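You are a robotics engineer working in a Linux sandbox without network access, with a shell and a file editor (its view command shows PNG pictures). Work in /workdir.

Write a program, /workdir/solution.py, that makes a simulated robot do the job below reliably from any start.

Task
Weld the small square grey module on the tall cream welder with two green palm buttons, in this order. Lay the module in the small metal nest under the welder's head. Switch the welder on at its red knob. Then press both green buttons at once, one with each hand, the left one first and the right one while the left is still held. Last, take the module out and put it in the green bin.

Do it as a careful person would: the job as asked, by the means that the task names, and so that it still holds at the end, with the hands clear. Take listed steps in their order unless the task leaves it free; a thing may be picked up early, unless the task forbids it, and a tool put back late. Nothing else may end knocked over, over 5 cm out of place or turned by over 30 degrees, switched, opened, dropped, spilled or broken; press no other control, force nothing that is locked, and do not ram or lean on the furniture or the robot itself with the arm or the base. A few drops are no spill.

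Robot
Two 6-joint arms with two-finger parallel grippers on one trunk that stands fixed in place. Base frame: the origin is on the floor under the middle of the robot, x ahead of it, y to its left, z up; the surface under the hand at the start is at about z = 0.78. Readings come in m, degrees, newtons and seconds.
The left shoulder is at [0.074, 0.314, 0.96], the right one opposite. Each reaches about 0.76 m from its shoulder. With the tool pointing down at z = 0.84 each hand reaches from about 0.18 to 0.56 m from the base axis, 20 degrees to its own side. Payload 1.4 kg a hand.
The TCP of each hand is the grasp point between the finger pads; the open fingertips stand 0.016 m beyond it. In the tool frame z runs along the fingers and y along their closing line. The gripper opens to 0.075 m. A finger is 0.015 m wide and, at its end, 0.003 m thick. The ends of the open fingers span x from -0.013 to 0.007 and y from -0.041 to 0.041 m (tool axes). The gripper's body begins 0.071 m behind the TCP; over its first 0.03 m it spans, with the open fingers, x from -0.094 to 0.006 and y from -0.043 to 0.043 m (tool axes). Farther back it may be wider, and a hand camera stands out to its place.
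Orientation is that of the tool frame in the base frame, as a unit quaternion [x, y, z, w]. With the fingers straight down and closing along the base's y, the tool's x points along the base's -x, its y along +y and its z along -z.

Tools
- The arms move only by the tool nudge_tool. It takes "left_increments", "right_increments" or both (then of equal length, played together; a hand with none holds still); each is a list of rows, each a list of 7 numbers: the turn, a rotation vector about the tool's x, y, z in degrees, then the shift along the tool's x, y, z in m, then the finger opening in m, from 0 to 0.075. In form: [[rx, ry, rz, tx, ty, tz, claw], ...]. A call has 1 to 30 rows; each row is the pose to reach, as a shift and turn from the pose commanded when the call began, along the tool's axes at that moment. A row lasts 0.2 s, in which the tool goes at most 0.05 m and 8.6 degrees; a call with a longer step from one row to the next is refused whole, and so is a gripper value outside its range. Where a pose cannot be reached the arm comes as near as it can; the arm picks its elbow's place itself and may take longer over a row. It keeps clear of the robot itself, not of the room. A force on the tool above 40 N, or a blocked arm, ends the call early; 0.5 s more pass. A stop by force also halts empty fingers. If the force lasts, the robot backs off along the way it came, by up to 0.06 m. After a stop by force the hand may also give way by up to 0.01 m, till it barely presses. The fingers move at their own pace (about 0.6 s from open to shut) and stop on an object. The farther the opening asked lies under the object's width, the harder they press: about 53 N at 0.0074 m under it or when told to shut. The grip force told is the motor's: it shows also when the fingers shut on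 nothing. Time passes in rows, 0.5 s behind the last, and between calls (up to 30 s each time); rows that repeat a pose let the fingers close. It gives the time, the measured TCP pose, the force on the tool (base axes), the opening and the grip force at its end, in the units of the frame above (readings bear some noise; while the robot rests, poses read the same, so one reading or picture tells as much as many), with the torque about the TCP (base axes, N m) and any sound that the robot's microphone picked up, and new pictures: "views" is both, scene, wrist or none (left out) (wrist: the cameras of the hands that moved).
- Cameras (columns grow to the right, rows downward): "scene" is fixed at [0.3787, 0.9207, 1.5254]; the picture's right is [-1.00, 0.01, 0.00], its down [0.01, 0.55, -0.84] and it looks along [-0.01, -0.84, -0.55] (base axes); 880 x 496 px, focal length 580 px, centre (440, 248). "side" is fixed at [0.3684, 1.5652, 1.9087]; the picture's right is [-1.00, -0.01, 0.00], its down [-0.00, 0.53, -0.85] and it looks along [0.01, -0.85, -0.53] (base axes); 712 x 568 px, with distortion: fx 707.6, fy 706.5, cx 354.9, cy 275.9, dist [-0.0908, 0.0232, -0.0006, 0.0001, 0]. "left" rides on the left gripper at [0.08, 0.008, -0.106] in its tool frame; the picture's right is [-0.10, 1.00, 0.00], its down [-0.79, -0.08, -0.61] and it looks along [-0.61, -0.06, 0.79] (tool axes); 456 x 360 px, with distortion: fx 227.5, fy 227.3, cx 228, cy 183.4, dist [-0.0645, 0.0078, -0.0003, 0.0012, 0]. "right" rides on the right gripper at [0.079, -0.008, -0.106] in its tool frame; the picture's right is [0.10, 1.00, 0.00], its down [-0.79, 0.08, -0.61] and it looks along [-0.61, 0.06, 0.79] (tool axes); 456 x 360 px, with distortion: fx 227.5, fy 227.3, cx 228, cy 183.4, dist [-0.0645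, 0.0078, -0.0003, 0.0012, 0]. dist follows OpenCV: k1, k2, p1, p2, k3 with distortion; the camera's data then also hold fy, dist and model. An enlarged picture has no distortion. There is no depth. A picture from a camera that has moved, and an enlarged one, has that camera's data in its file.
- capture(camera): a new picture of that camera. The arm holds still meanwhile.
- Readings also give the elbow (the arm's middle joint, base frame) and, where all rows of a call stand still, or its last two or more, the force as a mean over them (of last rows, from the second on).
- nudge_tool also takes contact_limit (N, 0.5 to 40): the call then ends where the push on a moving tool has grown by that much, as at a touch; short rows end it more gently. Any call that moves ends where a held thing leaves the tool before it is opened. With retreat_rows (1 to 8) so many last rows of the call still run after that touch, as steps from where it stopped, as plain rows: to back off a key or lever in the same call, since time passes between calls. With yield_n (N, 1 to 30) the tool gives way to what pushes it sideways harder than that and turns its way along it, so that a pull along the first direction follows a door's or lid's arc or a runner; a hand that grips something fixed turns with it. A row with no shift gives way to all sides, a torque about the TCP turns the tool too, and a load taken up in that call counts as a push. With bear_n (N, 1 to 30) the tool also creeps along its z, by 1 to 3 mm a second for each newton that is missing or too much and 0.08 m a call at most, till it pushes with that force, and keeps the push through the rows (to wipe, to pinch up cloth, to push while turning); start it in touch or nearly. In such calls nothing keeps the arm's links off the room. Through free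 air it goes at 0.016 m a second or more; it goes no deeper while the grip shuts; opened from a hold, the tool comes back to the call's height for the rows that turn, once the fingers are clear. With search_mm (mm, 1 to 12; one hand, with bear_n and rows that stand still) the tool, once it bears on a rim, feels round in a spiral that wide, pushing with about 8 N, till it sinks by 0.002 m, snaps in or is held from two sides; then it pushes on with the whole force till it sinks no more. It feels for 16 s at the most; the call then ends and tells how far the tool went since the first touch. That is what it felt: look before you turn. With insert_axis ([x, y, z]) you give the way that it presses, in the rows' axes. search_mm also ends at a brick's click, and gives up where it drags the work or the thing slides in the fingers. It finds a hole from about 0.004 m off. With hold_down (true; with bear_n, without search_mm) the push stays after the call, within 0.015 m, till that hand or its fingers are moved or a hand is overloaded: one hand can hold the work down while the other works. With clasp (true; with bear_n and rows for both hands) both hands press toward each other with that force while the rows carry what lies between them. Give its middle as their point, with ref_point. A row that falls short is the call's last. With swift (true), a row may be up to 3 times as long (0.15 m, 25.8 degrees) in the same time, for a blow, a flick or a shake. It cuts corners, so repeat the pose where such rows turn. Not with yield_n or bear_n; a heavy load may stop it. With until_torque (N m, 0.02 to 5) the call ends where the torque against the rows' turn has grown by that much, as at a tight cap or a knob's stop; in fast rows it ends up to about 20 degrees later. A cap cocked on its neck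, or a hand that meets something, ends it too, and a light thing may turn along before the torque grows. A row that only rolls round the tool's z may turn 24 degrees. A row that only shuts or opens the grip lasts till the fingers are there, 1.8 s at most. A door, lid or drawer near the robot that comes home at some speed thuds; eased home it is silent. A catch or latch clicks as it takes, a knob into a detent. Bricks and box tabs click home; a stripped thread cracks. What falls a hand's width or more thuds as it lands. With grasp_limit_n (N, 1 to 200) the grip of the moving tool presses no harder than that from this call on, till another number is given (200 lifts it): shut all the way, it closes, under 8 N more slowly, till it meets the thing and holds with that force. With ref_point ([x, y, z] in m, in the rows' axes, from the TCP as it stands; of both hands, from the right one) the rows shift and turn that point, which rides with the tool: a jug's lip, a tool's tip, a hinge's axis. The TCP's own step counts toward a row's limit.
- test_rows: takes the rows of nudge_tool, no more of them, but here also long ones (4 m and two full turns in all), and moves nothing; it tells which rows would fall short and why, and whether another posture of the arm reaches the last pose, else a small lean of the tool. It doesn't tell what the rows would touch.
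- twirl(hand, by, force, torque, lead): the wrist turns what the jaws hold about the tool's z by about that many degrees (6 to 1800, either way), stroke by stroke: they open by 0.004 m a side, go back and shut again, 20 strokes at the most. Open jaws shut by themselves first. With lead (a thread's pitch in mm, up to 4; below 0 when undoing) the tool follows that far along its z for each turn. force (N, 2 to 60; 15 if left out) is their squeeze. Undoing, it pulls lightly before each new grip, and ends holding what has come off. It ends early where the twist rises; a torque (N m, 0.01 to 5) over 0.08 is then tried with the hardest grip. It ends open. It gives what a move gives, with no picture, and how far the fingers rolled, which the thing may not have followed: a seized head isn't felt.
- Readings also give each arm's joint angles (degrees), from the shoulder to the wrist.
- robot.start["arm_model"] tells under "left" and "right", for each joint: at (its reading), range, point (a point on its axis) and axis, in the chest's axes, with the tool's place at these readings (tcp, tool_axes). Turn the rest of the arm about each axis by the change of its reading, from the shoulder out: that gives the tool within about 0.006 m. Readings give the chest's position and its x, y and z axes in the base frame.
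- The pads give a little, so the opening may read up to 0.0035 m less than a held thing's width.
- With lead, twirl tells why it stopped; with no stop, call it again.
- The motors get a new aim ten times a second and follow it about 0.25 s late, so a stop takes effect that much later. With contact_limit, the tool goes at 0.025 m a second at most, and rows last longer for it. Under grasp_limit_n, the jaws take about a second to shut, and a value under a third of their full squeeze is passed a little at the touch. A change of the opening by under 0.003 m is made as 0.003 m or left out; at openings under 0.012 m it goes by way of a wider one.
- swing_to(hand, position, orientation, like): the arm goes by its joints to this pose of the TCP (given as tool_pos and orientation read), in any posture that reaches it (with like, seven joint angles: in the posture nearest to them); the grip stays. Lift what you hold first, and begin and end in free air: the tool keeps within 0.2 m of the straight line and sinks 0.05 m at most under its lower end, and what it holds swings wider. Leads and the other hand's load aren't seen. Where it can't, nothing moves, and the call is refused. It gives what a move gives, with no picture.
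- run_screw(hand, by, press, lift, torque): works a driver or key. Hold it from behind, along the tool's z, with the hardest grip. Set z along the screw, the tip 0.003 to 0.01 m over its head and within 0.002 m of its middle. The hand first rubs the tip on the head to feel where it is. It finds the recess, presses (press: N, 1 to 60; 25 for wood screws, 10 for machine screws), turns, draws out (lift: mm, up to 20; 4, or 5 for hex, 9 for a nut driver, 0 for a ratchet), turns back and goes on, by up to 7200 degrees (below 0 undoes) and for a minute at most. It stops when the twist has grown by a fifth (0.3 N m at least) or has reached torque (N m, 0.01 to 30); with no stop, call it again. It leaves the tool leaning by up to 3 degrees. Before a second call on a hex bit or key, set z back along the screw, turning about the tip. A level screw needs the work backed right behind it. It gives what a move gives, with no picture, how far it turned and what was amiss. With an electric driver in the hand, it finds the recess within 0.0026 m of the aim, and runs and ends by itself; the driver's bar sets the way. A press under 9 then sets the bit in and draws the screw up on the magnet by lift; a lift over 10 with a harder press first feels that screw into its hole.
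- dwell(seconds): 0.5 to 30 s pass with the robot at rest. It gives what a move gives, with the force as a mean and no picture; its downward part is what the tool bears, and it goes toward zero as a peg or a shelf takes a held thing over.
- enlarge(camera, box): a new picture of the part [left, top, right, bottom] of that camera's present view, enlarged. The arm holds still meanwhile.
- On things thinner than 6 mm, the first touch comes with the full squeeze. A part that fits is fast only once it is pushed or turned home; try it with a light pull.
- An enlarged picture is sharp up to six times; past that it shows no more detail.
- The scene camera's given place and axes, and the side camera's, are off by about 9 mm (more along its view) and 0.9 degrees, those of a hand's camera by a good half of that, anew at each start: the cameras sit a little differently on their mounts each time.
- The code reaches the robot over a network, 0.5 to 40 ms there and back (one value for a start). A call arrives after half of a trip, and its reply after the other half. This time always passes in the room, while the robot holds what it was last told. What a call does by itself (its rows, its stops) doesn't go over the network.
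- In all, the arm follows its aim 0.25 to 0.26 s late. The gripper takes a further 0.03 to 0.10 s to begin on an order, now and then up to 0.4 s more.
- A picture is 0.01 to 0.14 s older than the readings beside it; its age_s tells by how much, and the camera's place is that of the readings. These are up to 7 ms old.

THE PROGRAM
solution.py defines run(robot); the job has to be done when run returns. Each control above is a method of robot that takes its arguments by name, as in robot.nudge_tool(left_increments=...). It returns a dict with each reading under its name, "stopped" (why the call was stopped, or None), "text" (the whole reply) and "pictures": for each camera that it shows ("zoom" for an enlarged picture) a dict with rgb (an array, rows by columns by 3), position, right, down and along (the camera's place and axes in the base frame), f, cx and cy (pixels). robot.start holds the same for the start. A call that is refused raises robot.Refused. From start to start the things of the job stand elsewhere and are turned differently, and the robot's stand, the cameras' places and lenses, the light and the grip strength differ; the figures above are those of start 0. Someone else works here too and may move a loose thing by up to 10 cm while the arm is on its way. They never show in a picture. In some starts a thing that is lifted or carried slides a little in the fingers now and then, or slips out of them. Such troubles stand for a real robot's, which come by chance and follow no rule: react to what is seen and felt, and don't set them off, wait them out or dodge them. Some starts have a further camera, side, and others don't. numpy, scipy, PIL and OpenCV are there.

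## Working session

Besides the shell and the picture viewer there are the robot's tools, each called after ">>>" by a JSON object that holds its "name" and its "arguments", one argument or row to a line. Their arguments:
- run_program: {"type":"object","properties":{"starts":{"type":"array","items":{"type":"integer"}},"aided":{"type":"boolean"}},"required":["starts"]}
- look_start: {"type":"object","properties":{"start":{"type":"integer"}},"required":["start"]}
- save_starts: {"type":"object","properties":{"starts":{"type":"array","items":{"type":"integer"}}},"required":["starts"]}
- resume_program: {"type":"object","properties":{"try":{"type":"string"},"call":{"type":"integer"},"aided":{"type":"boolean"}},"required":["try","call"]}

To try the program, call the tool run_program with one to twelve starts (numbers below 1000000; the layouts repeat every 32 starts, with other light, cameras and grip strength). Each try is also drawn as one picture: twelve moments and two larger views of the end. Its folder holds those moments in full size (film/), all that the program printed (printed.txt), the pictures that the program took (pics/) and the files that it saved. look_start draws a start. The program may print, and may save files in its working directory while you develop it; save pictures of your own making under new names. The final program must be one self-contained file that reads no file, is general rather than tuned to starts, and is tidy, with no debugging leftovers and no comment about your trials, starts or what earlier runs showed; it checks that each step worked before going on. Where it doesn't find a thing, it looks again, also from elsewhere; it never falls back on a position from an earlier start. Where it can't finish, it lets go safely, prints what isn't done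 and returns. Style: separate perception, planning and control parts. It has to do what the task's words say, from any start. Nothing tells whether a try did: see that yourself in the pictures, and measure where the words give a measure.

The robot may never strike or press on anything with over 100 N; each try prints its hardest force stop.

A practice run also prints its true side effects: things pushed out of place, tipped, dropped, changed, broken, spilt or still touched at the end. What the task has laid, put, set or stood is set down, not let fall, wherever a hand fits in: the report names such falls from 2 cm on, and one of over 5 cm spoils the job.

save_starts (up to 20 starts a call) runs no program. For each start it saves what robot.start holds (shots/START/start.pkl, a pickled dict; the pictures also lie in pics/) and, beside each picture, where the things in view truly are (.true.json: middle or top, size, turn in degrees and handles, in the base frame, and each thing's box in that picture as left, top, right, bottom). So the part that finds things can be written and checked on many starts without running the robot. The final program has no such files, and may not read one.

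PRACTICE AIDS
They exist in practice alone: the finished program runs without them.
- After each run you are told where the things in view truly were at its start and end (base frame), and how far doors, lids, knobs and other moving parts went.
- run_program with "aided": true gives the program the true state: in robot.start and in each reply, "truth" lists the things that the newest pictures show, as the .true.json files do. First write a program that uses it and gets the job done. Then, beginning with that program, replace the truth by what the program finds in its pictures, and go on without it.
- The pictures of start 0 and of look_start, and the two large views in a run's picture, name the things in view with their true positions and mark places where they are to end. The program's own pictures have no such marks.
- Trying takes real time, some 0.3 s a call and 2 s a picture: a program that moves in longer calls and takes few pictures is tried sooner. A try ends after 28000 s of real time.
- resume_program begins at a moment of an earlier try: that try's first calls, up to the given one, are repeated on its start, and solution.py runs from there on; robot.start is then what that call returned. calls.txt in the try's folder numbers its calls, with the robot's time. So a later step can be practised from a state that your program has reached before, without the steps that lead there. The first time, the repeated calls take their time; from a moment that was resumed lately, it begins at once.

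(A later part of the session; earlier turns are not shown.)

```bash
cd /workdir; cat > dump.py <<'E'
import pickle, json, glob, numpy as np, os
np.set_printoptions(precision=3, suppress=True, linewidth=200)
s=pickle.load(open('shots/0/start.pkl','rb'))
for k,v in s.items():
    if k=='pictures':
        for c,p in v.items(): print(c,{a:(b.shape if a=='rgb' else b) for a,b in p.items()})
    else: print(k,':',v)
for i in range(40):
    if not os.path.exists(f'shots/{i}'): continue
    s=pickle.load(open(f'shots/{i}/start.pkl','rb'))
    T={t['name']:t for t in json.load(open(f'shots/{i}/pics/000_scene.true.json'))['things']}
    g=lambda n,k: T[n].get(k) if n in T else None
    print(i,'mod',g('switch module','centre'),g('switch module','yaw'),g('switch module','size'),'nest',g('ultrasonic welder nest','top'),g('ultrasonic welder nest','yaw'),'knob',g('ultrasonic welder power switch','centre'),g('ultrasonic welder power switch','now'),'bin',g('parts bin','centre'),g('parts bin','yaw'))
    print('    L',g('ultrasonic welder left palm button','centre'),'R',g('ultrasonic welder right palm button','centre'),list(s['pictures']),np.array(s['pictures']['scene']['position']),s['left_tool_pos'],s['right_tool_pos'],s['chest position'] if 'chest position' in s else '')
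    print('    others',[(n,T[n].get('centre')) for n in T if 'ultras' not in n and n not in('switch module','parts bin')])
E
python3 dump.py
```

```text
stopped : None
text : t: 0.0
left_tool_pos: [0.2945, 0.5699, 0.8883]
left_orientation: [-0.001, 1.0, 0.01, 0.002]
left_wrist_force: [0.0, 0.5, 0.3]
left_torque: [0.0, 0.02, 0.0]
left_grip_width: 0.075
left_grasp_force: 0.1
left_joint angles: [-43.9, 27.2, 0.0, 91.7, 60.2, 90.6, -43.8]
left_elbow: [0.1609, 0.397, 1.1949]
right_tool_pos: [0.3982, -0.3029, 0.8845]
right_orientation: [0.001, 1.0, -0.004, 0.003]
right_wrist_force: [-0.7, -0.1, 0.1]
right_torque: [-0.03, 0.0, -0.01]
right_grip_width: 0.075
right_grasp_force: 0.1
right_joint angles: [-0.3, 26.8, 0.0, 93.3, 59.7, 90.4, -0.2]
right_elbow: [0.1989, -0.3009, 1.196]
chest position: [-0.0001, -0.0002, 0.9599]
chest axes: [[1.0, 0.0, 0.0], [0.0, 1.0, 0.0], [0.0, 0.0, 1.0]]
t : 0.0
left_tool_pos : [0.2945, 0.5699, 0.8883]
left_orientation : [-0.001, 1.0, 0.01, 0.002]
left_wrist_force : [0.0, 0.5, 0.3]
left_torque : [0.0, 0.02, 0.0]
left_grip_width : 0.075
left_grasp_force : 0.1
left_joint angles : [-43.9, 27.2, 0.0, 91.7, 60.2, 90.6, -43.8]
left_elbow : [0.1609, 0.397, 1.1949]
right_tool_pos : [0.3982, -0.3029, 0.8845]
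right_orientation : [0.001, 1.0, -0.004, 0.003]
right_wrist_force : [-0.7, -0.1, 0.1]
right_torque : [-0.03, 0.0, -0.01]
right_grip_width : 0.075
right_grasp_force : 0.1
right_joint angles : [-0.3, 26.8, 0.0, 93.3, 59.7, 90.4, -0.2]
right_elbow : [0.1989, -0.3009, 1.196]
chest position : [-0.0001, -0.0002, 0.9599]
chest axes : [[1.0, 0.0, 0.0], [0.0, 1.0, 0.0], [0.0, 0.0, 1.0]]
scene {'position': array([0.379, 0.921, 1.525]), 'right': array([-1.  ,  0.01,  0.  ]), 'down': array([ 0.005,  0.548, -0.837]), 'along': array([-0.008, -0.837, -0.548]), 'f': 580.1, 'cx': 440.0, 'cy': 248.0, 'age_s': 0.024, 'rgb': (496, 880, 3)}
right {'position': array([ 0.318, -0.31 ,  0.99 ]), 'right': array([-0.096,  0.995, -0.006]), 'down': array([0.784, 0.08 , 0.615]), 'along': array([ 0.613,  0.054, -0.788]), 'f': 227.5, 'cx': 228.0, 'cy': 183.4, 'fy': 227.3, 'dist': array([-0.065,  0.008, -0.   ,  0.001,  0.   ]), 'model': 'radial', 'age_s': 0.023, 'rgb': (360, 456, 3)}
left {'position': array([0.214, 0.576, 0.995]), 'right': array([0.096, 0.995, 0.02 ]), 'down': array([ 0.785, -0.088,  0.613]), 'along': array([ 0.612, -0.043, -0.789]), 'f': 227.5, 'cx': 228.0, 'cy': 183.4, 'fy': 227.3, 'dist': array([-0.065,  0.008, -0.   ,  0.001,  0.   ]), 'model': 'radial', 'age_s': 0.029, 'rgb': (360, 456, 3)}
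side {'position': array([0.368, 1.565, 1.909]), 'right': array([-1.   , -0.008,  0.   ]), 'down': array([-0.004,  0.533, -0.846]), 'along': array([ 0.007, -0.846, -0.533]), 'f': 707.6, 'cx': 354.9, 'cy': 275.9, 'fy': 706.5, 'dist': array([-0.091,  0.023, -0.001,  0.   ,  0.   ]), 'model': 'radial', 'age_s': 0.022, 'rgb': (568, 712, 3)}
arm_model : {'left': {'at': [-43.85, 27.2, 0.0, 91.74, 60.16, 90.6, -43.75], 'range': [[-148.0, 173.0], [-88.0, 118.0], [0.0, 0.0], [2.0, 175.0], [-88.0, 88.0], [2.0, 178.0], [-118.0, 118.0]], 'point': [[0.06, 0.3, -0.0409], [0.0744, 0.3138, 0.0], [0.0744, 0.3138, 0.0], [0.1615, 0.3974, 0.2348], [0.337, 0.5661, 0.1688], [0.3663, 0.5943, 0.0954], [0.338, 0.5676, 0.0595]], 'axis': [[0.0, 0.0, -1.0], [-0.6928, 0.7211, 0.0], [0.0, 0.0, 0.0], [-0.6928, 0.7211, 0.0], [-0.6928, 0.7211, 0.0], [0.721, 0.6927, 0.0159], [-0.0041, -0.0186, 0.9998]], 'slides': [False, False, False, False, False, False, False], 'tcp': [0.2945, 0.5699, -0.0717], 'tool_axes': [[-1.0, -0.0018, -0.0042], [-0.0019, 0.9998, 0.0186], [0.0041, 0.0186, -0.9998]]}, 'right': {'at': [-0.29, 26.79, 0.0, 93.26, 59.67, 90.39, -0.23], 'range': [[-148.0, 173.0], [-88.0, 118.0], [0.0, 0.0], [2.0, 175.0], [-88.0, 88.0], [2.0, 178.0], [-118.0, 118.0]], 'point': [[0.06, -0.3, -0.0409], [0.08, -0.3001, 0.0], [0.08, -0.3001, 0.0], [0.199, -0.3007, 0.2357], [0.4411, -0.3019, 0.1649], [0.481, -0.3021, 0.0911], [0.4416, -0.3022, 0.0556]], 'axis': [[0.0, 0.0, 1.0], [0.005, 1.0, 0.0], [0.0, 0.0, 0.0], [0.005, 1.0, 0.0], [0.005, 1.0, 0.0], [-1.0, 0.005, -0.005], [0.0049, -0.0068, -1.0]], 'slides': [False, False, False, False, False, False, False], 'tcp': [0.3983, -0.303, -0.0756], 'tool_axes': [[-1.0, 0.0011, -0.0049], [0.0011, 1.0, -0.0068], [0.0049, -0.0068, -1.0]]}}
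0 mod [0.547, 0.327, 0.79] -165.0 [0.052, 0.052, 0.02] nest [0.59, 0.1, 0.825] -90.0 knob [0.539, 0.1, 1.07] -0.0 bin [0.509, -0.194, 0.81] 100.0
    L [0.54, 0.215, 0.822] R [0.54, -0.015, 0.822] ['scene', 'right', 'left', 'side'] [0.379 0.921 1.525] [0.2945, 0.5699, 0.8883] [0.3982, -0.3029, 0.8845] [-0.0001, -0.0002, 0.9599]
    others [('insulating tape', [0.49, 0.506, 0.789]), ('cross screwdriver', [0.55, -0.63, 0.795]), ('screw station power switch', [0.547, -0.685, 0.825])]
1 mod [0.587, 0.342, 0.79] -106.0 [0.052, 0.052, 0.02] nest [0.69, 0.05, 0.825] -90.0 knob [0.639, 0.05, 1.07] -0.0 bin [0.644, -0.261, 0.81] 170.0
    L [0.64, 0.165, 0.822] R [0.64, -0.065, 0.822] ['scene', 'right', 'left', 'side'] [ 0.643 -0.688  1.583] [0.3169, 0.5465, 0.8865] [0.3975, -0.3028, 0.8845] [0.0, 0.0001, 0.96]
    others [('insulating tape', [0.59, 0.475, 0.789])]
2 mod [0.586, 0.26, 0.79] -144.0 [0.052, 0.052, 0.02] nest [0.69, 0.0, 0.825] -90.0 knob [0.639, 0.0, 1.07] -0.0 bin [0.636, -0.27, 0.81] -33.0
    L [0.64, 0.115, 0.822] R [0.64, -0.115, 0.822] ['scene', 'right', 'left', 'side'] [0.281 0.831 1.884] [0.3968, 0.2999, 0.8857] [0.3973, -0.2996, 0.8844] [-0.0, -0.0, 0.96]
    others [('insulating tape', [0.653, 0.36, 0.789])]
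3 mod [0.519, 0.21, 0.79] 82.0 [0.052, 0.052, 0.02] nest [0.64, 0.05, 0.825] -90.0 knob [0.589, 0.05, 1.07] -0.0 bin [0.588, -0.254, 0.81] 127.0
    L [0.59, 0.165, 0.822] R [0.59, -0.065, 0.822] ['scene', 'right', 'left', 'side'] [ 0.661 -1.024  1.691] [0.3936, 0.2992, 0.8922] [0.3984, -0.3001, 0.8843] [0.0001, 0.0, 0.9599]
    others [('insulating tape', [0.54, 0.301, 0.789]), ('cross screwdriver', [0.6, -0.68, 0.795])]
4 mod [0.661, 0.187, 0.79] 49.0 [0.052, 0.052, 0.02] nest [0.69, 0.0, 0.825] -90.0 knob [0.639, 0.0, 1.07] -0.0 bin [0.581, -0.275, 0.81] -105.0
    L [0.64, 0.115, 0.822] R [0.64, -0.115, 0.822] ['scene', 'right', 'left', 'side'] [ 0.423 -0.72   1.586] [0.3963, 0.302, 0.8878] [0.3953, -0.3, 0.8853] [0.0002, -0.0, 0.96]
    others [('insulating tape', [0.655, 0.36, 0.789])]
5 mod [0.49, 0.116, 0.79] -80.0 [0.052, 0.052, 0.02] nest [0.64, 0.0, 0.825] -90.0 knob [0.589, 0.0, 1.07] -0.0 bin [0.548, -0.345, 0.81] 73.0
    L [0.59, 0.115, 0.822] R [0.59, -0.115, 0.822] ['scene', 'right', 'left', 'side'] [ 0.092 -0.515  1.731] [0.3977, 0.3027, 0.885] [0.3966, -0.3028, 0.8843] [-0.0, 0.0001, 0.96]
    others [('insulating tape', [0.54, 0.297, 0.789])]
6 mod [0.535, 0.188, 0.79] 62.0 [0.052, 0.052, 0.02] nest [0.69, 0.1, 0.825] -90.0 knob [0.639, 0.1, 1.07] -0.0 bin [0.589, -0.207, 0.81] 17.0
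    L [0.64, 0.215, 0.822] R [0.64, -0.015, 0.822] ['scene', 'right', 'left', 'side'] [ 0.286 -0.474  1.682] [0.3973, 0.3012, 0.8848] [0.3937, -0.2994, 0.8846] [-0.0, -0.0001, 0.9602]
    others [('insulating tape', [0.59, 0.373, 0.789]), ('cross screwdriver', [0.65, -0.63, 0.795])]
7 mod [0.564, 0.105, 0.79] 139.0 [0.052, 0.052, 0.02] nest [0.69, 0.1, 0.825] -90.0 knob [0.639, 0.1, 1.07] -0.0 bin [0.604, -0.235, 0.81] 35.0
    L [0.64, 0.215, 0.822] R [0.64, -0.015, 0.822] ['scene', 'right', 'left', 'side'] [ 0.82  -0.958  1.701] [0.3976, 0.3027, 0.8858] [0.3971, -0.3001, 0.8849] [0.0, -0.0, 0.9599]
    others [('insulating tape', [0.59, 0.32, 0.789]), ('cross screwdriver', [0.65, -0.63, 0.795])]
8 mod [0.607, 0.337, 0.79] -166.0 [0.052, 0.052, 0.02] nest [0.64, 0.1, 0.825] -90.0 knob [0.589, 0.1, 1.07] -0.0 bin [0.75, -0.2, 0.81] 0.0
    L [0.59, 0.215, 0.822] R [0.59, -0.015, 0.822] ['scene', 'right', 'left', 'side'] [ 0.441 -0.695  1.53 ] [0.2991, 0.5658, 0.8889] [0.3976, -0.3024, 0.8844] [0.0, -0.0, 0.96]
    others [('cross screwdriver', [0.6, -0.63, 0.795]), ('insulating tape', [0.71, 0.46, 0.789])]
9 mod [0.671, 0.304, 0.79] 36.0 [0.052, 0.052, 0.02] nest [0.69, 0.05, 0.825] -90.0 knob [0.639, 0.05, 1.07] -0.0 bin [0.689, -0.236, 0.81] 119.0
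    L [0.64, 0.165, 0.822] R [0.64, -0.065, 0.822] ['scene', 'right', 'left', 'side'] [0.208 0.473 1.747] [0.3971, 0.3014, 0.8853] [0.397, -0.3027, 0.8845] [0.0002, 0.0, 0.9599]
    others [('insulating tape', [0.66, 0.41, 0.789])]
10 mod [0.693, 0.307, 0.79] -179.0 [0.052, 0.052, 0.02] nest [0.69, 0.0, 0.825] -90.0 knob [0.639, 0.0, 1.07] -0.0 bin [0.606, -0.244, 0.81] -37.0
    L [0.64, 0.115, 0.822] R [0.64, -0.115, 0.822] ['scene', 'right', 'left', 'side'] [-0.054 -1.009  2.284] [0.3981, 0.2998, 0.8855] [0.3972, -0.3022, 0.8842] [0.0001, 0.0, 0.9601]
    others [('insulating tape', [0.59, 0.431, 0.789])]
11 mod [0.512, 0.144, 0.79] 52.0 [0.052, 0.052, 0.02] nest [0.64, 0.1, 0.825] -90.0 knob [0.589, 0.1, 1.07] -0.0 bin [0.61, -0.287, 0.81] 25.0
    L [0.59, 0.215, 0.822] R [0.59, -0.015, 0.822] ['scene', 'right', 'left', 'side'] [ 0.253 -0.598  1.662] [0.3974, 0.3005, 0.8855] [0.3983, -0.298, 0.8845] [0.0, 0.0001, 0.9601]
    others [('insulating tape', [0.54, 0.417, 0.789]), ('cross screwdriver', [0.6, -0.63, 0.795]), ('screw station power switch', [0.597, -0.685, 0.825])]
12 mod [0.67, 0.217, 0.79] -4.0 [0.052, 0.052, 0.02] nest [0.69, 0.0, 0.825] -90.0 knob [0.639, 0.0, 1.07] -0.0 bin [0.683, -0.312, 0.81] 161.0
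    L [0.64, 0.115, 0.822] R [0.64, -0.115, 0.822] ['scene', 'right', 'left', 'side'] [ 0.492 -0.782  1.523] [0.3984, 0.303, 0.8857] [0.3984, -0.303, 0.8845] [-0.0, -0.0001, 0.9599]
    others [('insulating tape', [0.713, 0.36, 0.789])]
13 mod [0.484, 0.338, 0.79] -50.0 [0.052, 0.052, 0.02] nest [0.64, 0.05, 0.825] -90.0 knob [0.589, 0.05, 1.07] -0.0 bin [0.618, -0.267, 0.81] -170.0
    L [0.59, 0.165, 0.822] R [0.59, -0.065, 0.822] ['scene', 'right', 'left', 'side'] [ 0.716 -1.008  1.716] [0.3975, 0.2973, 0.8849] [0.3969, -0.2991, 0.8843] [0.0002, -0.0, 0.9598]
    others [('insulating tape', [0.54, 0.473, 0.789]), ('cross screwdriver', [0.6, -0.68, 0.795])]
14 mod [0.588, 0.388, 0.79] 94.0 [0.052, 0.052, 0.02] nest [0.64, 0.1, 0.825] -90.0 knob [0.589, 0.1, 1.07] -0.0 bin [0.755, -0.2, 0.81] 0.0
    L [0.59, 0.215, 0.822] R [0.59, -0.015, 0.822] ['scene', 'right', 'left', 'side'] [ 0.349 -0.691  1.518] [0.295, 0.5671, 0.8885] [0.398, -0.3025, 0.8846] [0.0002, 0.0001, 0.9599]
    others [('cross screwdriver', [0.6, -0.63, 0.795]), ('insulating tape', [0.715, 0.46, 0.789])]
15 mod [0.509, 0.275, 0.79] -127.0 [0.052, 0.052, 0.02] nest [0.64, 0.0, 0.825] -90.0 knob [0.589, 0.0, 1.07] -0.0 bin [0.553, -0.261, 0.81] 94.0
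    L [0.59, 0.115, 0.822] R [0.59, -0.115, 0.822] ['scene', 'right', 'left', 'side'] [0.345 1.322 1.953] [0.3984, 0.3004, 0.8864] [0.3985, -0.3019, 0.8845] [0.0001, 0.0, 0.9602]
    others [('insulating tape', [0.605, 0.36, 0.789])]
16 mod [0.564, 0.29, 0.79] 49.0 [0.052, 0.052, 0.02] nest [0.64, -0.05, 0.825] -90.0 knob [0.589, -0.05, 1.07] -0.0 bin [0.66, -0.33, 0.81] -80.0
    L [0.59, 0.065, 0.822] R [0.59, -0.165, 0.822] ['scene', 'right', 'left', 'side'] [ 0.665 -1.389  2.034] [0.3987, 0.2996, 0.8906] [0.3981, -0.2997, 0.8883] [-0.0, 0.0, 0.9601]
    others [('insulating tape', [0.671, 0.31, 0.789])]
17 mod [0.495, -0.012, 0.79] 84.0 [0.052, 0.052, 0.02] nest [0.64, 0.0, 0.825] -90.0 knob [0.589, 0.0, 1.07] -0.0 bin [0.608, -0.512, 0.81] 16.0
    L [0.59, 0.115, 0.822] R [0.59, -0.115, 0.822] ['scene', 'right', 'left', 'side'] [0.354 0.589 1.624] [0.3976, 0.3032, 0.8869] [0.3984, -0.3002, 0.8855] [0.0001, -0.0, 0.9601]
    others [('insulating tape', [0.54, 0.232, 0.789])]
18 mod [0.687, 0.386, 0.79] 0.0 [0.052, 0.052, 0.02] nest [0.69, 0.05, 0.825] -90.0 knob [0.639, 0.05, 1.07] -0.0 bin [0.685, -0.224, 0.81] -151.0
    L [0.64, 0.165, 0.822] R [0.64, -0.065, 0.822] ['scene', 'right', 'left', 'side'] [ 0.279 -0.933  1.841] [0.3979, 0.3022, 0.8848] [0.3992, -0.3012, 0.8842] [0.0, -0.0002, 0.96]
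    others [('insulating tape', [0.775, 0.41, 0.789])]
19 mod [0.492, 0.266, 0.79] 147.0 [0.052, 0.052, 0.02] nest [0.64, 0.0, 0.825] -90.0 knob [0.589, 0.0, 1.07] -0.0 bin [0.558, -0.319, 0.81] 16.0
    L [0.59, 0.115, 0.822] R [0.59, -0.115, 0.822] ['scene', 'right', 'left', 'side'] [ 0.609 -0.735  1.604] [0.3968, 0.2975, 0.8851] [0.3971, -0.2984, 0.8842] [0.0, -0.0001, 0.9599]
    others [('insulating tape', [0.627, 0.36, 0.789])]
20 mod [0.626, 0.349, 0.79] 25.0 [0.052, 0.052, 0.02] nest [0.69, 0.1, 0.825] -90.0 knob [0.639, 0.1, 1.07] -0.0 bin [0.68, -0.22, 0.81] 155.0
    L [0.64, 0.215, 0.822] R [0.64, -0.015, 0.822] ['scene', 'right', 'left', 'side'] [ 0.541 -0.726  1.538] [0.3962, 0.2996, 0.8848] [0.3975, -0.3009, 0.8844] [0.0001, 0.0001, 0.9602]
    others [('insulating tape', [0.771, 0.46, 0.789]), ('cross screwdriver', [0.65, -0.63, 0.795])]
21 mod [0.507, 0.148, 0.79] 133.0 [0.052, 0.052, 0.02] nest [0.64, 0.0, 0.825] -90.0 knob [0.589, 0.0, 1.07] -0.0 bin [0.595, -0.367, 0.81] -152.0
    L [0.59, 0.115, 0.822] R [0.59, -0.115, 0.822] ['scene', 'right', 'left', 'side'] [ 0.668 -0.836  1.482] [0.3975, 0.3014, 0.8857] [0.3979, -0.3008, 0.8843] [0.0003, -0.0001, 0.96]
    others [('insulating tape', [0.656, 0.36, 0.789])]
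22 mod [0.627, 0.333, 0.79] 94.0 [0.052, 0.052, 0.02] nest [0.64, 0.05, 0.825] -90.0 knob [0.589, 0.05, 1.07] -0.0 bin [0.594, -0.251, 0.81] -73.0
    L [0.59, 0.165, 0.822] R [0.59, -0.065, 0.822] ['scene', 'right', 'left', 'side'] [0.064 0.691 1.656] [0.3187, 0.5492, 0.8875] [0.3987, -0.303, 0.884] [0.0001, -0.0001, 0.9598]
    others [('insulating tape', [0.54, 0.452, 0.789]), ('cross screwdriver', [0.6, -0.68, 0.795])]
23 mod [0.486, 0.348, 0.79] 179.0 [0.052, 0.052, 0.02] nest [0.64, 0.25, 0.825] -90.0 knob [0.589, 0.25, 1.07] -0.0 bin [0.556, -0.278, 0.81] 28.0
    L [0.59, 0.365, 0.822] R [0.59, 0.135, 0.822] ['scene', 'right', 'left', 'side'] [ 0.544 -0.615  1.715] [0.3964, 0.2976, 0.8857] [0.3978, -0.3008, 0.8844] [0.0001, -0.0001, 0.9602]
    others [('insulating tape', [0.54, 0.439, 0.789]), ('cross screwdriver', [0.6, -0.48, 0.795]), ('screw station power switch', [0.597, -0.535, 0.825])]
24 mod [0.563, 0.25, 0.79] -71.0 [0.052, 0.052, 0.02] nest [0.64, 0.05, 0.825] -90.0 knob [0.589, 0.05, 1.07] -0.0 bin [0.643, -0.219, 0.81] 25.0
    L [0.59, 0.165, 0.822] R [0.59, -0.065, 0.822] ['scene', 'right', 'left', 'side'] [0.468 0.678 1.536] [0.3966, 0.2974, 0.885] [0.3982, -0.2998, 0.8844] [0.0001, 0.0, 0.9599]
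    others [('insulating tape', [0.54, 0.459, 0.789]), ('cross screwdriver', [0.6, -0.68, 0.795])]
25 mod [0.519, 0.292, 0.79] 123.0 [0.052, 0.052, 0.02] nest [0.64, 0.0, 0.825] -90.0 knob [0.589, 0.0, 1.07] -0.0 bin [0.597, -0.281, 0.81] -146.0
    L [0.59, 0.115, 0.822] R [0.59, -0.115, 0.822] ['scene', 'right', 'left', 'side'] [ 0.428 -0.895  1.948] [0.3965, 0.3001, 0.8954] [0.3996, -0.3002, 0.8882] [0.0001, 0.0, 0.9598]
    others [('insulating tape', [0.605, 0.36, 0.789])]
26 mod [0.533, 0.321, 0.79] 74.0 [0.052, 0.052, 0.02] nest [0.59, 0.05, 0.825] -90.0 knob [0.539, 0.05, 1.07] -0.0 bin [0.577, -0.37, 0.81] -159.0
    L [0.54, 0.165, 0.822] R [0.54, -0.065, 0.822] ['scene', 'right', 'left', 'side'] [0.205 0.798 1.643] [0.3223, 0.5419, 0.8869] [0.3991, -0.3008, 0.8843] [0.0, -0.0001, 0.9601]
    others [('insulating tape', [0.576, 0.41, 0.789]), ('cross screwdriver', [0.55, -0.68, 0.795])]
27 mod [0.526, 0.054, 0.79] -6.0 [0.052, 0.052, 0.02] nest [0.69, 0.0, 0.825] -90.0 knob [0.639, 0.0, 1.07] -0.0 bin [0.613, -0.473, 0.81] 98.0
    L [0.64, 0.115, 0.822] R [0.64, -0.115, 0.822] ['scene', 'right', 'left', 'side'] [ 0.869 -0.831  1.551] [0.3982, 0.2994, 0.8849] [0.3973, -0.2977, 0.8831] [0.0001, 0.0001, 0.96]
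    others [('insulating tape', [0.59, 0.242, 0.789])]
28 mod [0.479, 0.106, 0.79] 39.0 [0.052, 0.052, 0.02] nest [0.64, 0.05, 0.825] -90.0 knob [0.589, 0.05, 1.07] -0.0 bin [0.585, -0.473, 0.81] 28.0
    L [0.59, 0.165, 0.822] R [0.59, -0.065, 0.822] ['scene', 'right', 'left', 'side'] [ 0.696 -0.93   1.491] [0.3985, 0.3026, 0.8863] [0.3935, -0.3003, 0.8843] [0.0001, 0.0, 0.96]
    others [('insulating tape', [0.54, 0.307, 0.789]), ('cross screwdriver', [0.6, -0.68, 0.795])]
29 mod [0.638, 0.244, 0.79] -31.0 [0.052, 0.052, 0.02] nest [0.69, 0.05, 0.825] -90.0 knob [0.639, 0.05, 1.07] -0.0 bin [0.655, -0.267, 0.81] -75.0
    L [0.64, 0.165, 0.822] R [0.64, -0.065, 0.822] ['scene', 'right', 'left', 'side'] [ 0.25  -0.617  1.666] [0.3934, 0.3009, 0.8912] [0.3983, -0.2996, 0.8856] [0.0001, -0.0002, 0.96]
    others [('insulating tape', [0.72, 0.41, 0.789])]
30 mod [0.634, 0.369, 0.79] -82.0 [0.052, 0.052, 0.02] nest [0.69, 0.05, 0.825] -90.0 knob [0.639, 0.05, 1.07] -0.0 bin [0.663, -0.263, 0.81] 143.0
    L [0.64, 0.165, 0.822] R [0.64, -0.065, 0.822] ['scene', 'right', 'left', 'side'] [0.29  1.073 1.712] [0.3943, 0.2994, 0.8895] [0.3978, -0.3005, 0.8845] [-0.0, -0.0, 0.96]
    others [('insulating tape', [0.752, 0.41, 0.789])]
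31 mod [0.535, 0.379, 0.79] -112.0 [0.052, 0.052, 0.02] nest [0.59, 0.1, 0.825] -90.0 knob [0.539, 0.1, 1.07] -0.0 bin [0.533, -0.238, 0.81] 179.0
    L [0.54, 0.215, 0.822] R [0.54, -0.015, 0.822] ['scene', 'right', 'left', 'side'] [0.304 0.873 1.604] [0.2916, 0.5681, 0.8877] [0.3973, -0.2995, 0.8844] [0.0001, -0.0001, 0.96]
    others [('insulating tape', [0.596, 0.46, 0.789]), ('cross screwdriver', [0.55, -0.63, 0.795]), ('screw station power switch', [0.547, -0.685, 0.825])]
32 mod [0.547, 0.327, 0.79] -165.0 [0.052, 0.052, 0.02] nest [0.59, 0.1, 0.825] -90.0 knob [0.539, 0.1, 1.07] -0.0 bin [0.509, -0.194, 0.81] 100.0
    L [0.54, 0.215, 0.822] R [0.54, -0.015, 0.822] ['scene', 'right', 'left', 'side'] [0.267 1.181 1.758] [0.2945, 0.5699, 0.8881] [0.3983, -0.2966, 0.8841] [-0.0002, 0.0, 0.9599]
    others [('insulating tape', [0.49, 0.506, 0.789]), ('cross screwdriver', [0.55, -0.63, 0.795]), ('screw station power switch', [0.547, -0.685, 0.825])]
33 mod [0.587, 0.342, 0.79] -106.0 [0.052, 0.052, 0.02] nest [0.69, 0.05, 0.825] -90.0 knob [0.639, 0.05, 1.07] -0.0 bin [0.644, -0.261, 0.81] 170.0
    L [0.64, 0.165, 0.822] R [0.64, -0.065, 0.822] ['scene', 'right', 'left', 'side'] [ 0.463 -0.628  1.676] [0.3167, 0.5469, 0.8866] [0.3976, -0.3027, 0.8845] [0.0001, -0.0, 0.9601]
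    others [('insulating tape', [0.59, 0.475, 0.789])]
34 mod [0.586, 0.26, 0.79] -144.0 [0.052, 0.052, 0.02] nest [0.69, 0.0, 0.825] -90.0 knob [0.639, 0.0, 1.07] -0.0 bin [0.636, -0.27, 0.81] -33.0
    L [0.64, 0.115, 0.822] R [0.64, -0.115, 0.822] ['scene', 'right', 'left', 'side'] [0.45  0.672 1.552] [0.3973, 0.2986, 0.8864] [0.3981, -0.2998, 0.8853] [-0.0001, 0.0001, 0.9602]
    others [('insulating tape', [0.653, 0.36, 0.789])]
35 mod [0.519, 0.21, 0.79] 82.0 [0.052, 0.052, 0.02] nest [0.64, 0.05, 0.825] -90.0 knob [0.589, 0.05, 1.07] -0.0 bin [0.588, -0.254, 0.81] 127.0
    L [0.59, 0.165, 0.822] R [0.59, -0.065, 0.822] ['scene', 'right', 'left', 'side'] [ 0.658 -0.715  1.512] [0.3931, 0.2996, 0.891] [0.3984, -0.3026, 0.8845] [0.0001, 0.0001, 0.96]
    others [('insulating tape', [0.54, 0.301, 0.789]), ('cross screwdriver', [0.6, -0.68, 0.795])]
36 mod [0.661, 0.187, 0.79] 49.0 [0.052, 0.052, 0.02] nest [0.69, 0.0, 0.825] -90.0 knob [0.639, 0.0, 1.07] -0.0 bin [0.581, -0.275, 0.81] -105.0
    L [0.64, 0.115, 0.822] R [0.64, -0.115, 0.822] ['scene', 'right', 'left', 'side'] [0.645 0.681 1.492] [0.3966, 0.2999, 0.8877] [0.3958, -0.2996, 0.8842] [0.0001, -0.0002, 0.9601]
    others [('insulating tape', [0.655, 0.36, 0.789])]
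37 mod [0.49, 0.116, 0.79] -80.0 [0.052, 0.052, 0.02] nest [0.64, 0.0, 0.825] -90.0 knob [0.589, 0.0, 1.07] -0.0 bin [0.548, -0.345, 0.81] 73.0
    L [0.59, 0.115, 0.822] R [0.59, -0.115, 0.822] ['scene', 'right', 'left', 'side'] [ 0.608 -0.807  1.507] [0.3972, 0.2996, 0.8852] [0.3966, -0.3006, 0.8844] [0.0, 0.0001, 0.96]
    others [('insulating tape', [0.54, 0.297, 0.789])]
38 mod [0.535, 0.188, 0.79] 62.0 [0.052, 0.052, 0.02] nest [0.69, 0.1, 0.825] -90.0 knob [0.639, 0.1, 1.07] -0.0 bin [0.589, -0.207, 0.81] 17.0
    L [0.64, 0.215, 0.822] R [0.64, -0.015, 0.822] ['scene', 'right', 'left', 'side'] [ 0.578 -0.985  1.668] [0.3969, 0.3021, 0.8838] [0.3937, -0.2996, 0.8844] [-0.0001, -0.0001, 0.9597]
    others [('insulating tape', [0.59, 0.373, 0.789]), ('cross screwdriver', [0.65, -0.63, 0.795])]
39 mod [0.564, 0.105, 0.79] 139.0 [0.052, 0.052, 0.02] nest [0.69, 0.1, 0.825] -90.0 knob [0.639, 0.1, 1.07] -0.0 bin [0.604, -0.235, 0.81] 35.0
    L [0.64, 0.215, 0.822] R [0.64, -0.015, 0.822] ['scene', 'right', 'left', 'side'] [ 0.811 -0.645  1.509] [0.3973, 0.2997, 0.8855] [0.3971, -0.3003, 0.8844] [-0.0001, -0.0, 0.96]
    others [('insulating tape', [0.59, 0.32, 0.789]), ('cross screwdriver', [0.65, -0.63, 0.795])]
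```

```bash
cd /workdir; mkdir -p tmp; cat > mont.py <<'E'
import sys, cv2, numpy as np
def montage(ims, cols, out, scale=1.0, labels=None):
    ims=[cv2.resize(i,None,fx=scale,fy=scale,interpolation=cv2.INTER_AREA if scale<1 else cv2.INTER_CUBIC) for i in ims]
    h=max(i.shape[0] for i in ims); w=max(i.shape[1] for i in ims)
    rows=(len(ims)+cols-1)//cols
    M=np.zeros((rows*h,cols*w,3),np.uint8)
    for k,i in enumerate(ims):
        i=i.copy()
        if i.ndim==2: i=cv2.cvtColor(i,cv2.COLOR_GRAY2BGR)
        if labels: cv2.putText(i,str(labels[k]),(4,16),cv2.FONT_HERSHEY_SIMPLEX,0.55,(0,255,255),2)
        M[k//cols*h:k//cols*h+i.shape[0],k%cols*w:k%cols*w+i.shape[1]]=i
    cv2.imwrite(out,M)
if __name__=='__main__':
    out,cols,scale=sys.argv[1],int(sys.argv[2]),float(sys.argv[3]); fs=sys.argv[4:]
    montage([cv2.imread(f) for f in fs],cols,out,scale,[f.replace('/pics','').replace('shots/','').replace('.png','')[-24:] for f in fs])
E
python3 mont.py tmp/a.png 3 0.75 $(for i in 1 2 3 4 5 6 7 8 9 10 11 12; do echo shots/$i/pics/000_scene.png; done)
python3 mont.py tmp/b.png 3 0.75 $(for i in 13 14 15 16 17 18 21 22 23 27 28 39; do echo shots/$i/pics/000_scene.png; done)
```

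```text
(no output)
```

View /workdir/tmp/a.png

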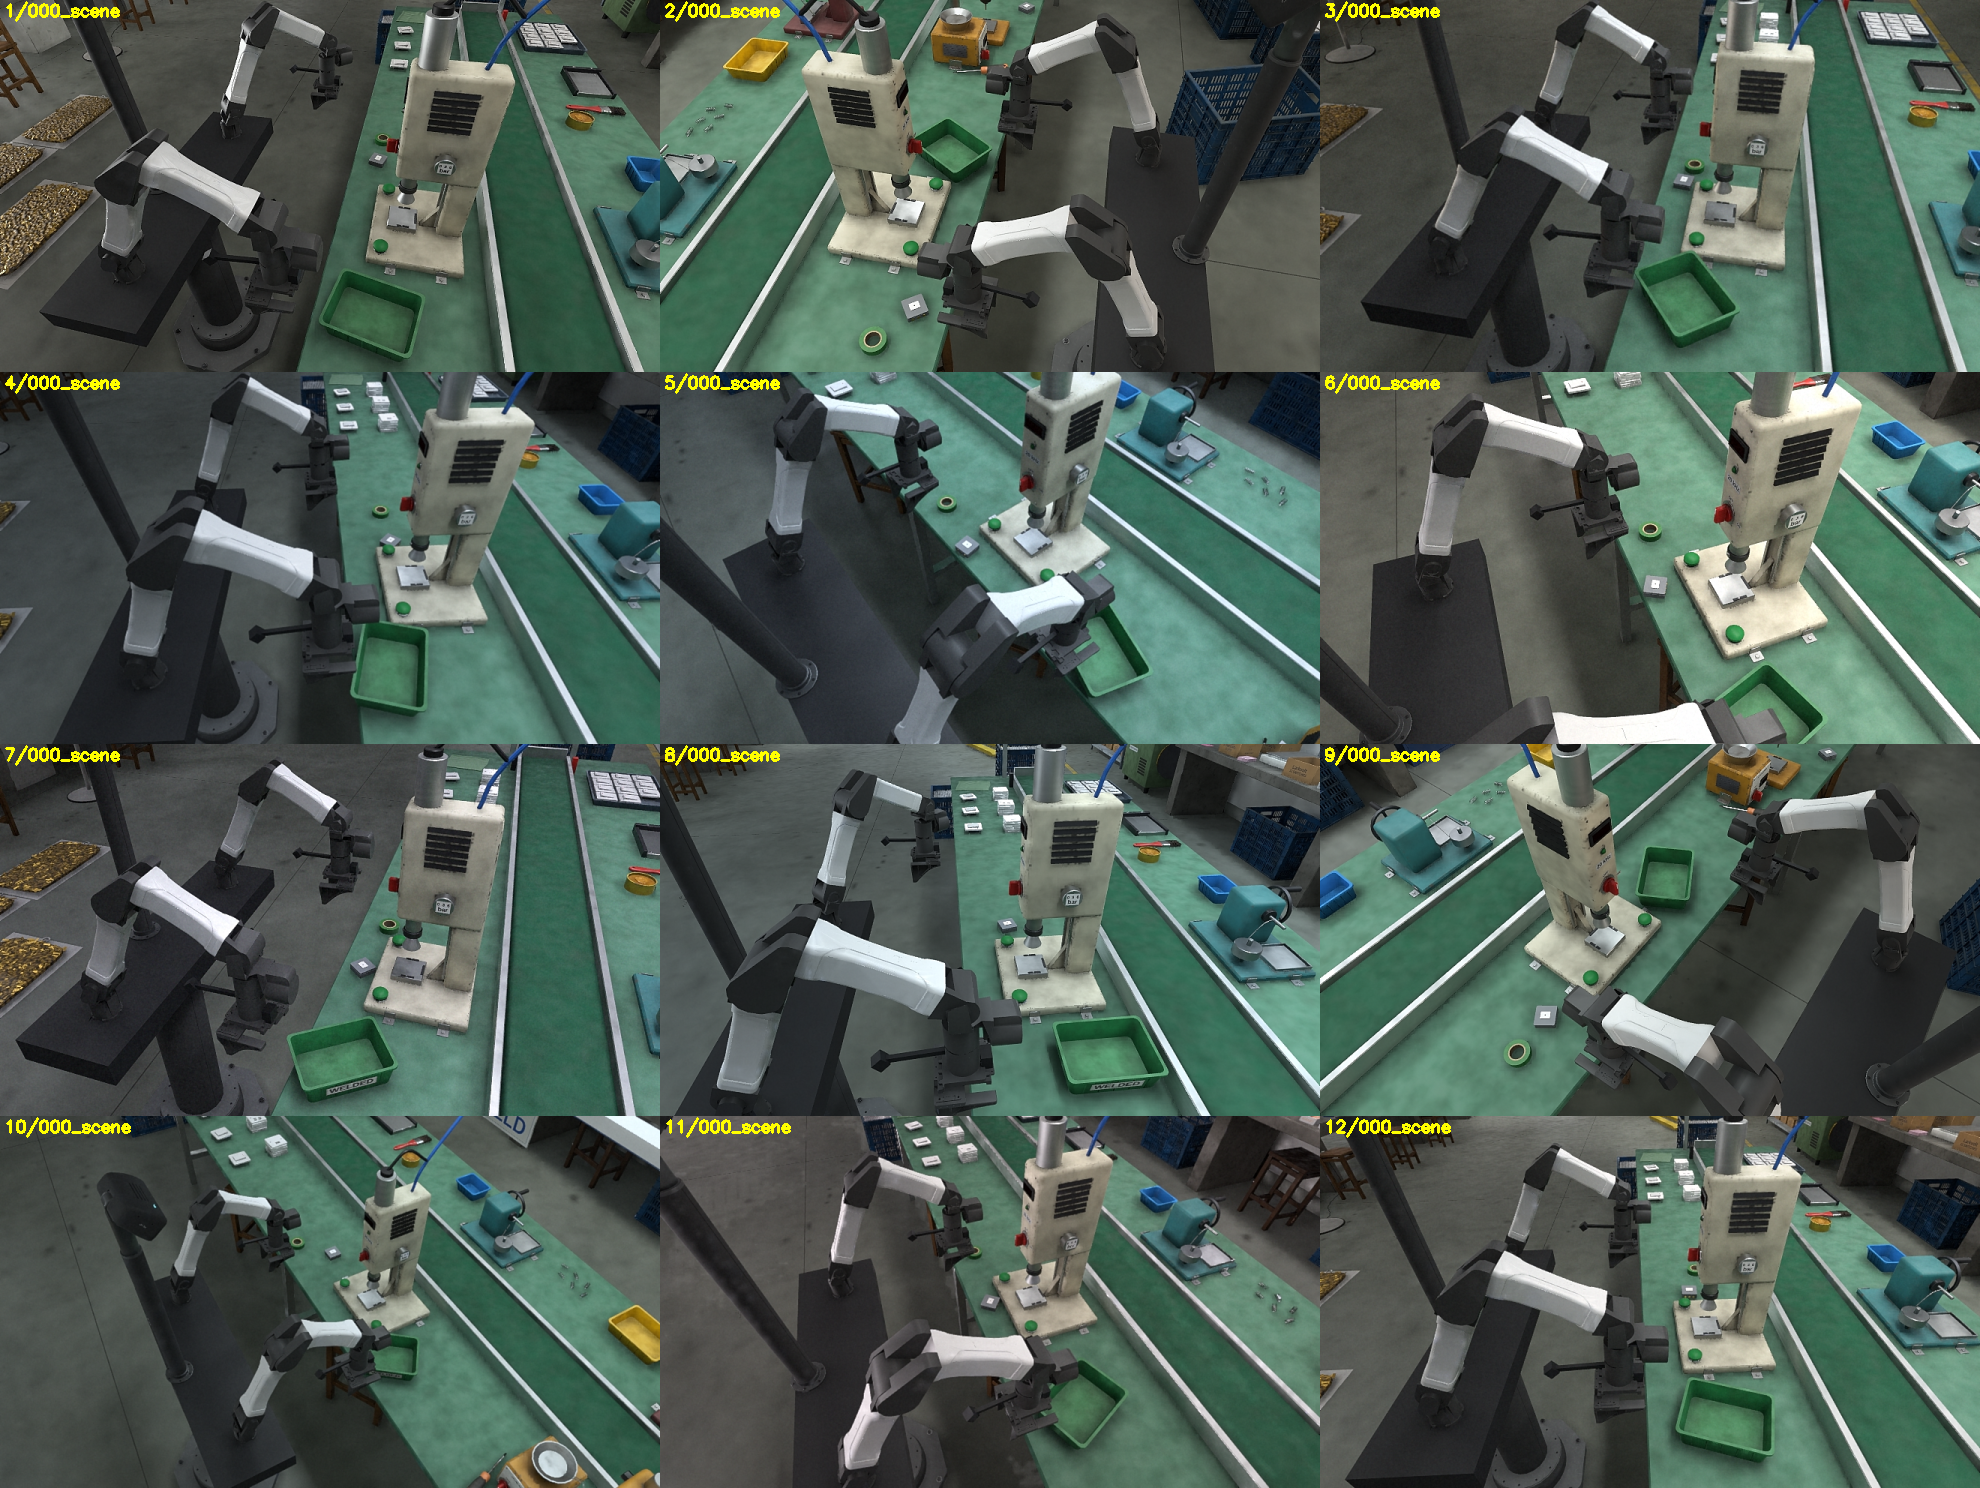

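View /workdir/tmp/b.png

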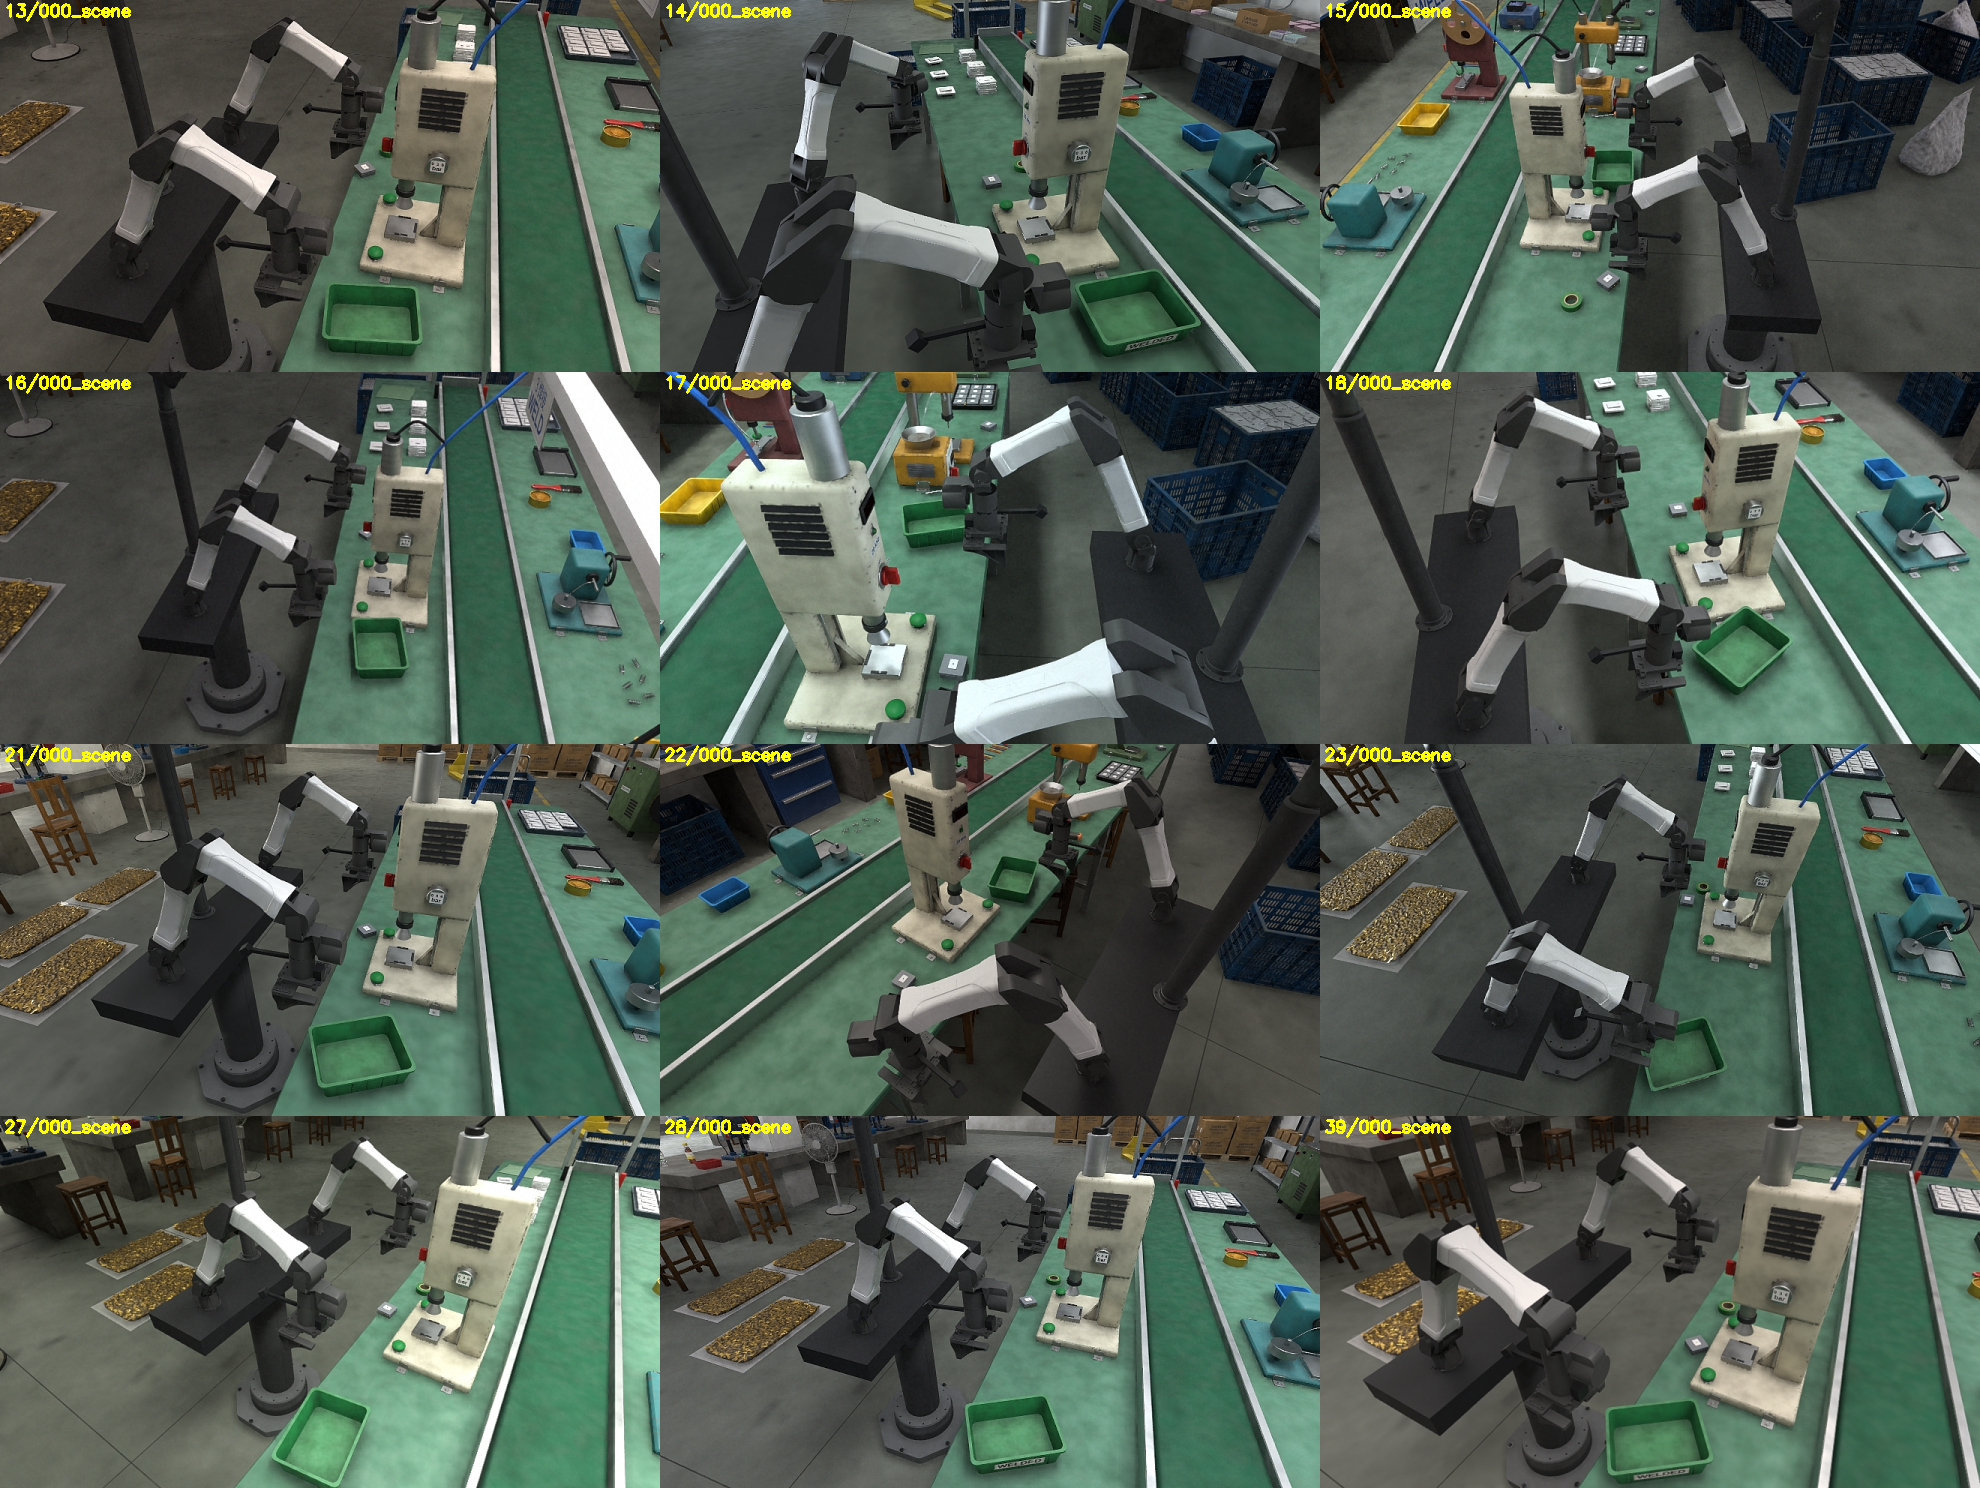

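```bash
cd /workdir; cat > solution.py <<'E'
import numpy as np, pickle
def proj(p,P):
    d=np.array(P)-p['position']; z=d@p['along']
    return np.array([p['cx']+p['f']*(d@p['right'])/z,p['cy']+p['f']*(d@p['down'])/z]),z
def run(robot):
    T={t['name']:t for t in robot.start['truth']}
    nest=np.array(T['ultrasonic welder nest']['top'])
    for cam in ('scene',):
        p=robot.start['pictures'][cam]
        for P,r in ((nest+[0,0,0.02],0.11),(nest+[-0.04,0,0.22],0.12),(np.array(robot.start['right_tool_pos'])+[0,0,0.1],0.15),(np.array(robot.start['left_tool_pos'])+[0,0,0.1],0.15),(T['switch module']['centre'],0.08)):
            c,z=proj(p,P); h=r*p['f']/z
            try:
                o=robot.enlarge(camera=cam,box=[max(0,int(c[0]-h)),max(0,int(c[1]-h)),min(879,int(c[0]+h)),min(495,int(c[1]+h))])
                print({k:(v.shape if k=='rgb' else v) for k,v in o['pictures']['zoom'].items()}); print(o['text'][:300], list(o))
            except robot.Refused as e: print('refused',e)
E
```

```text
(no output)
```

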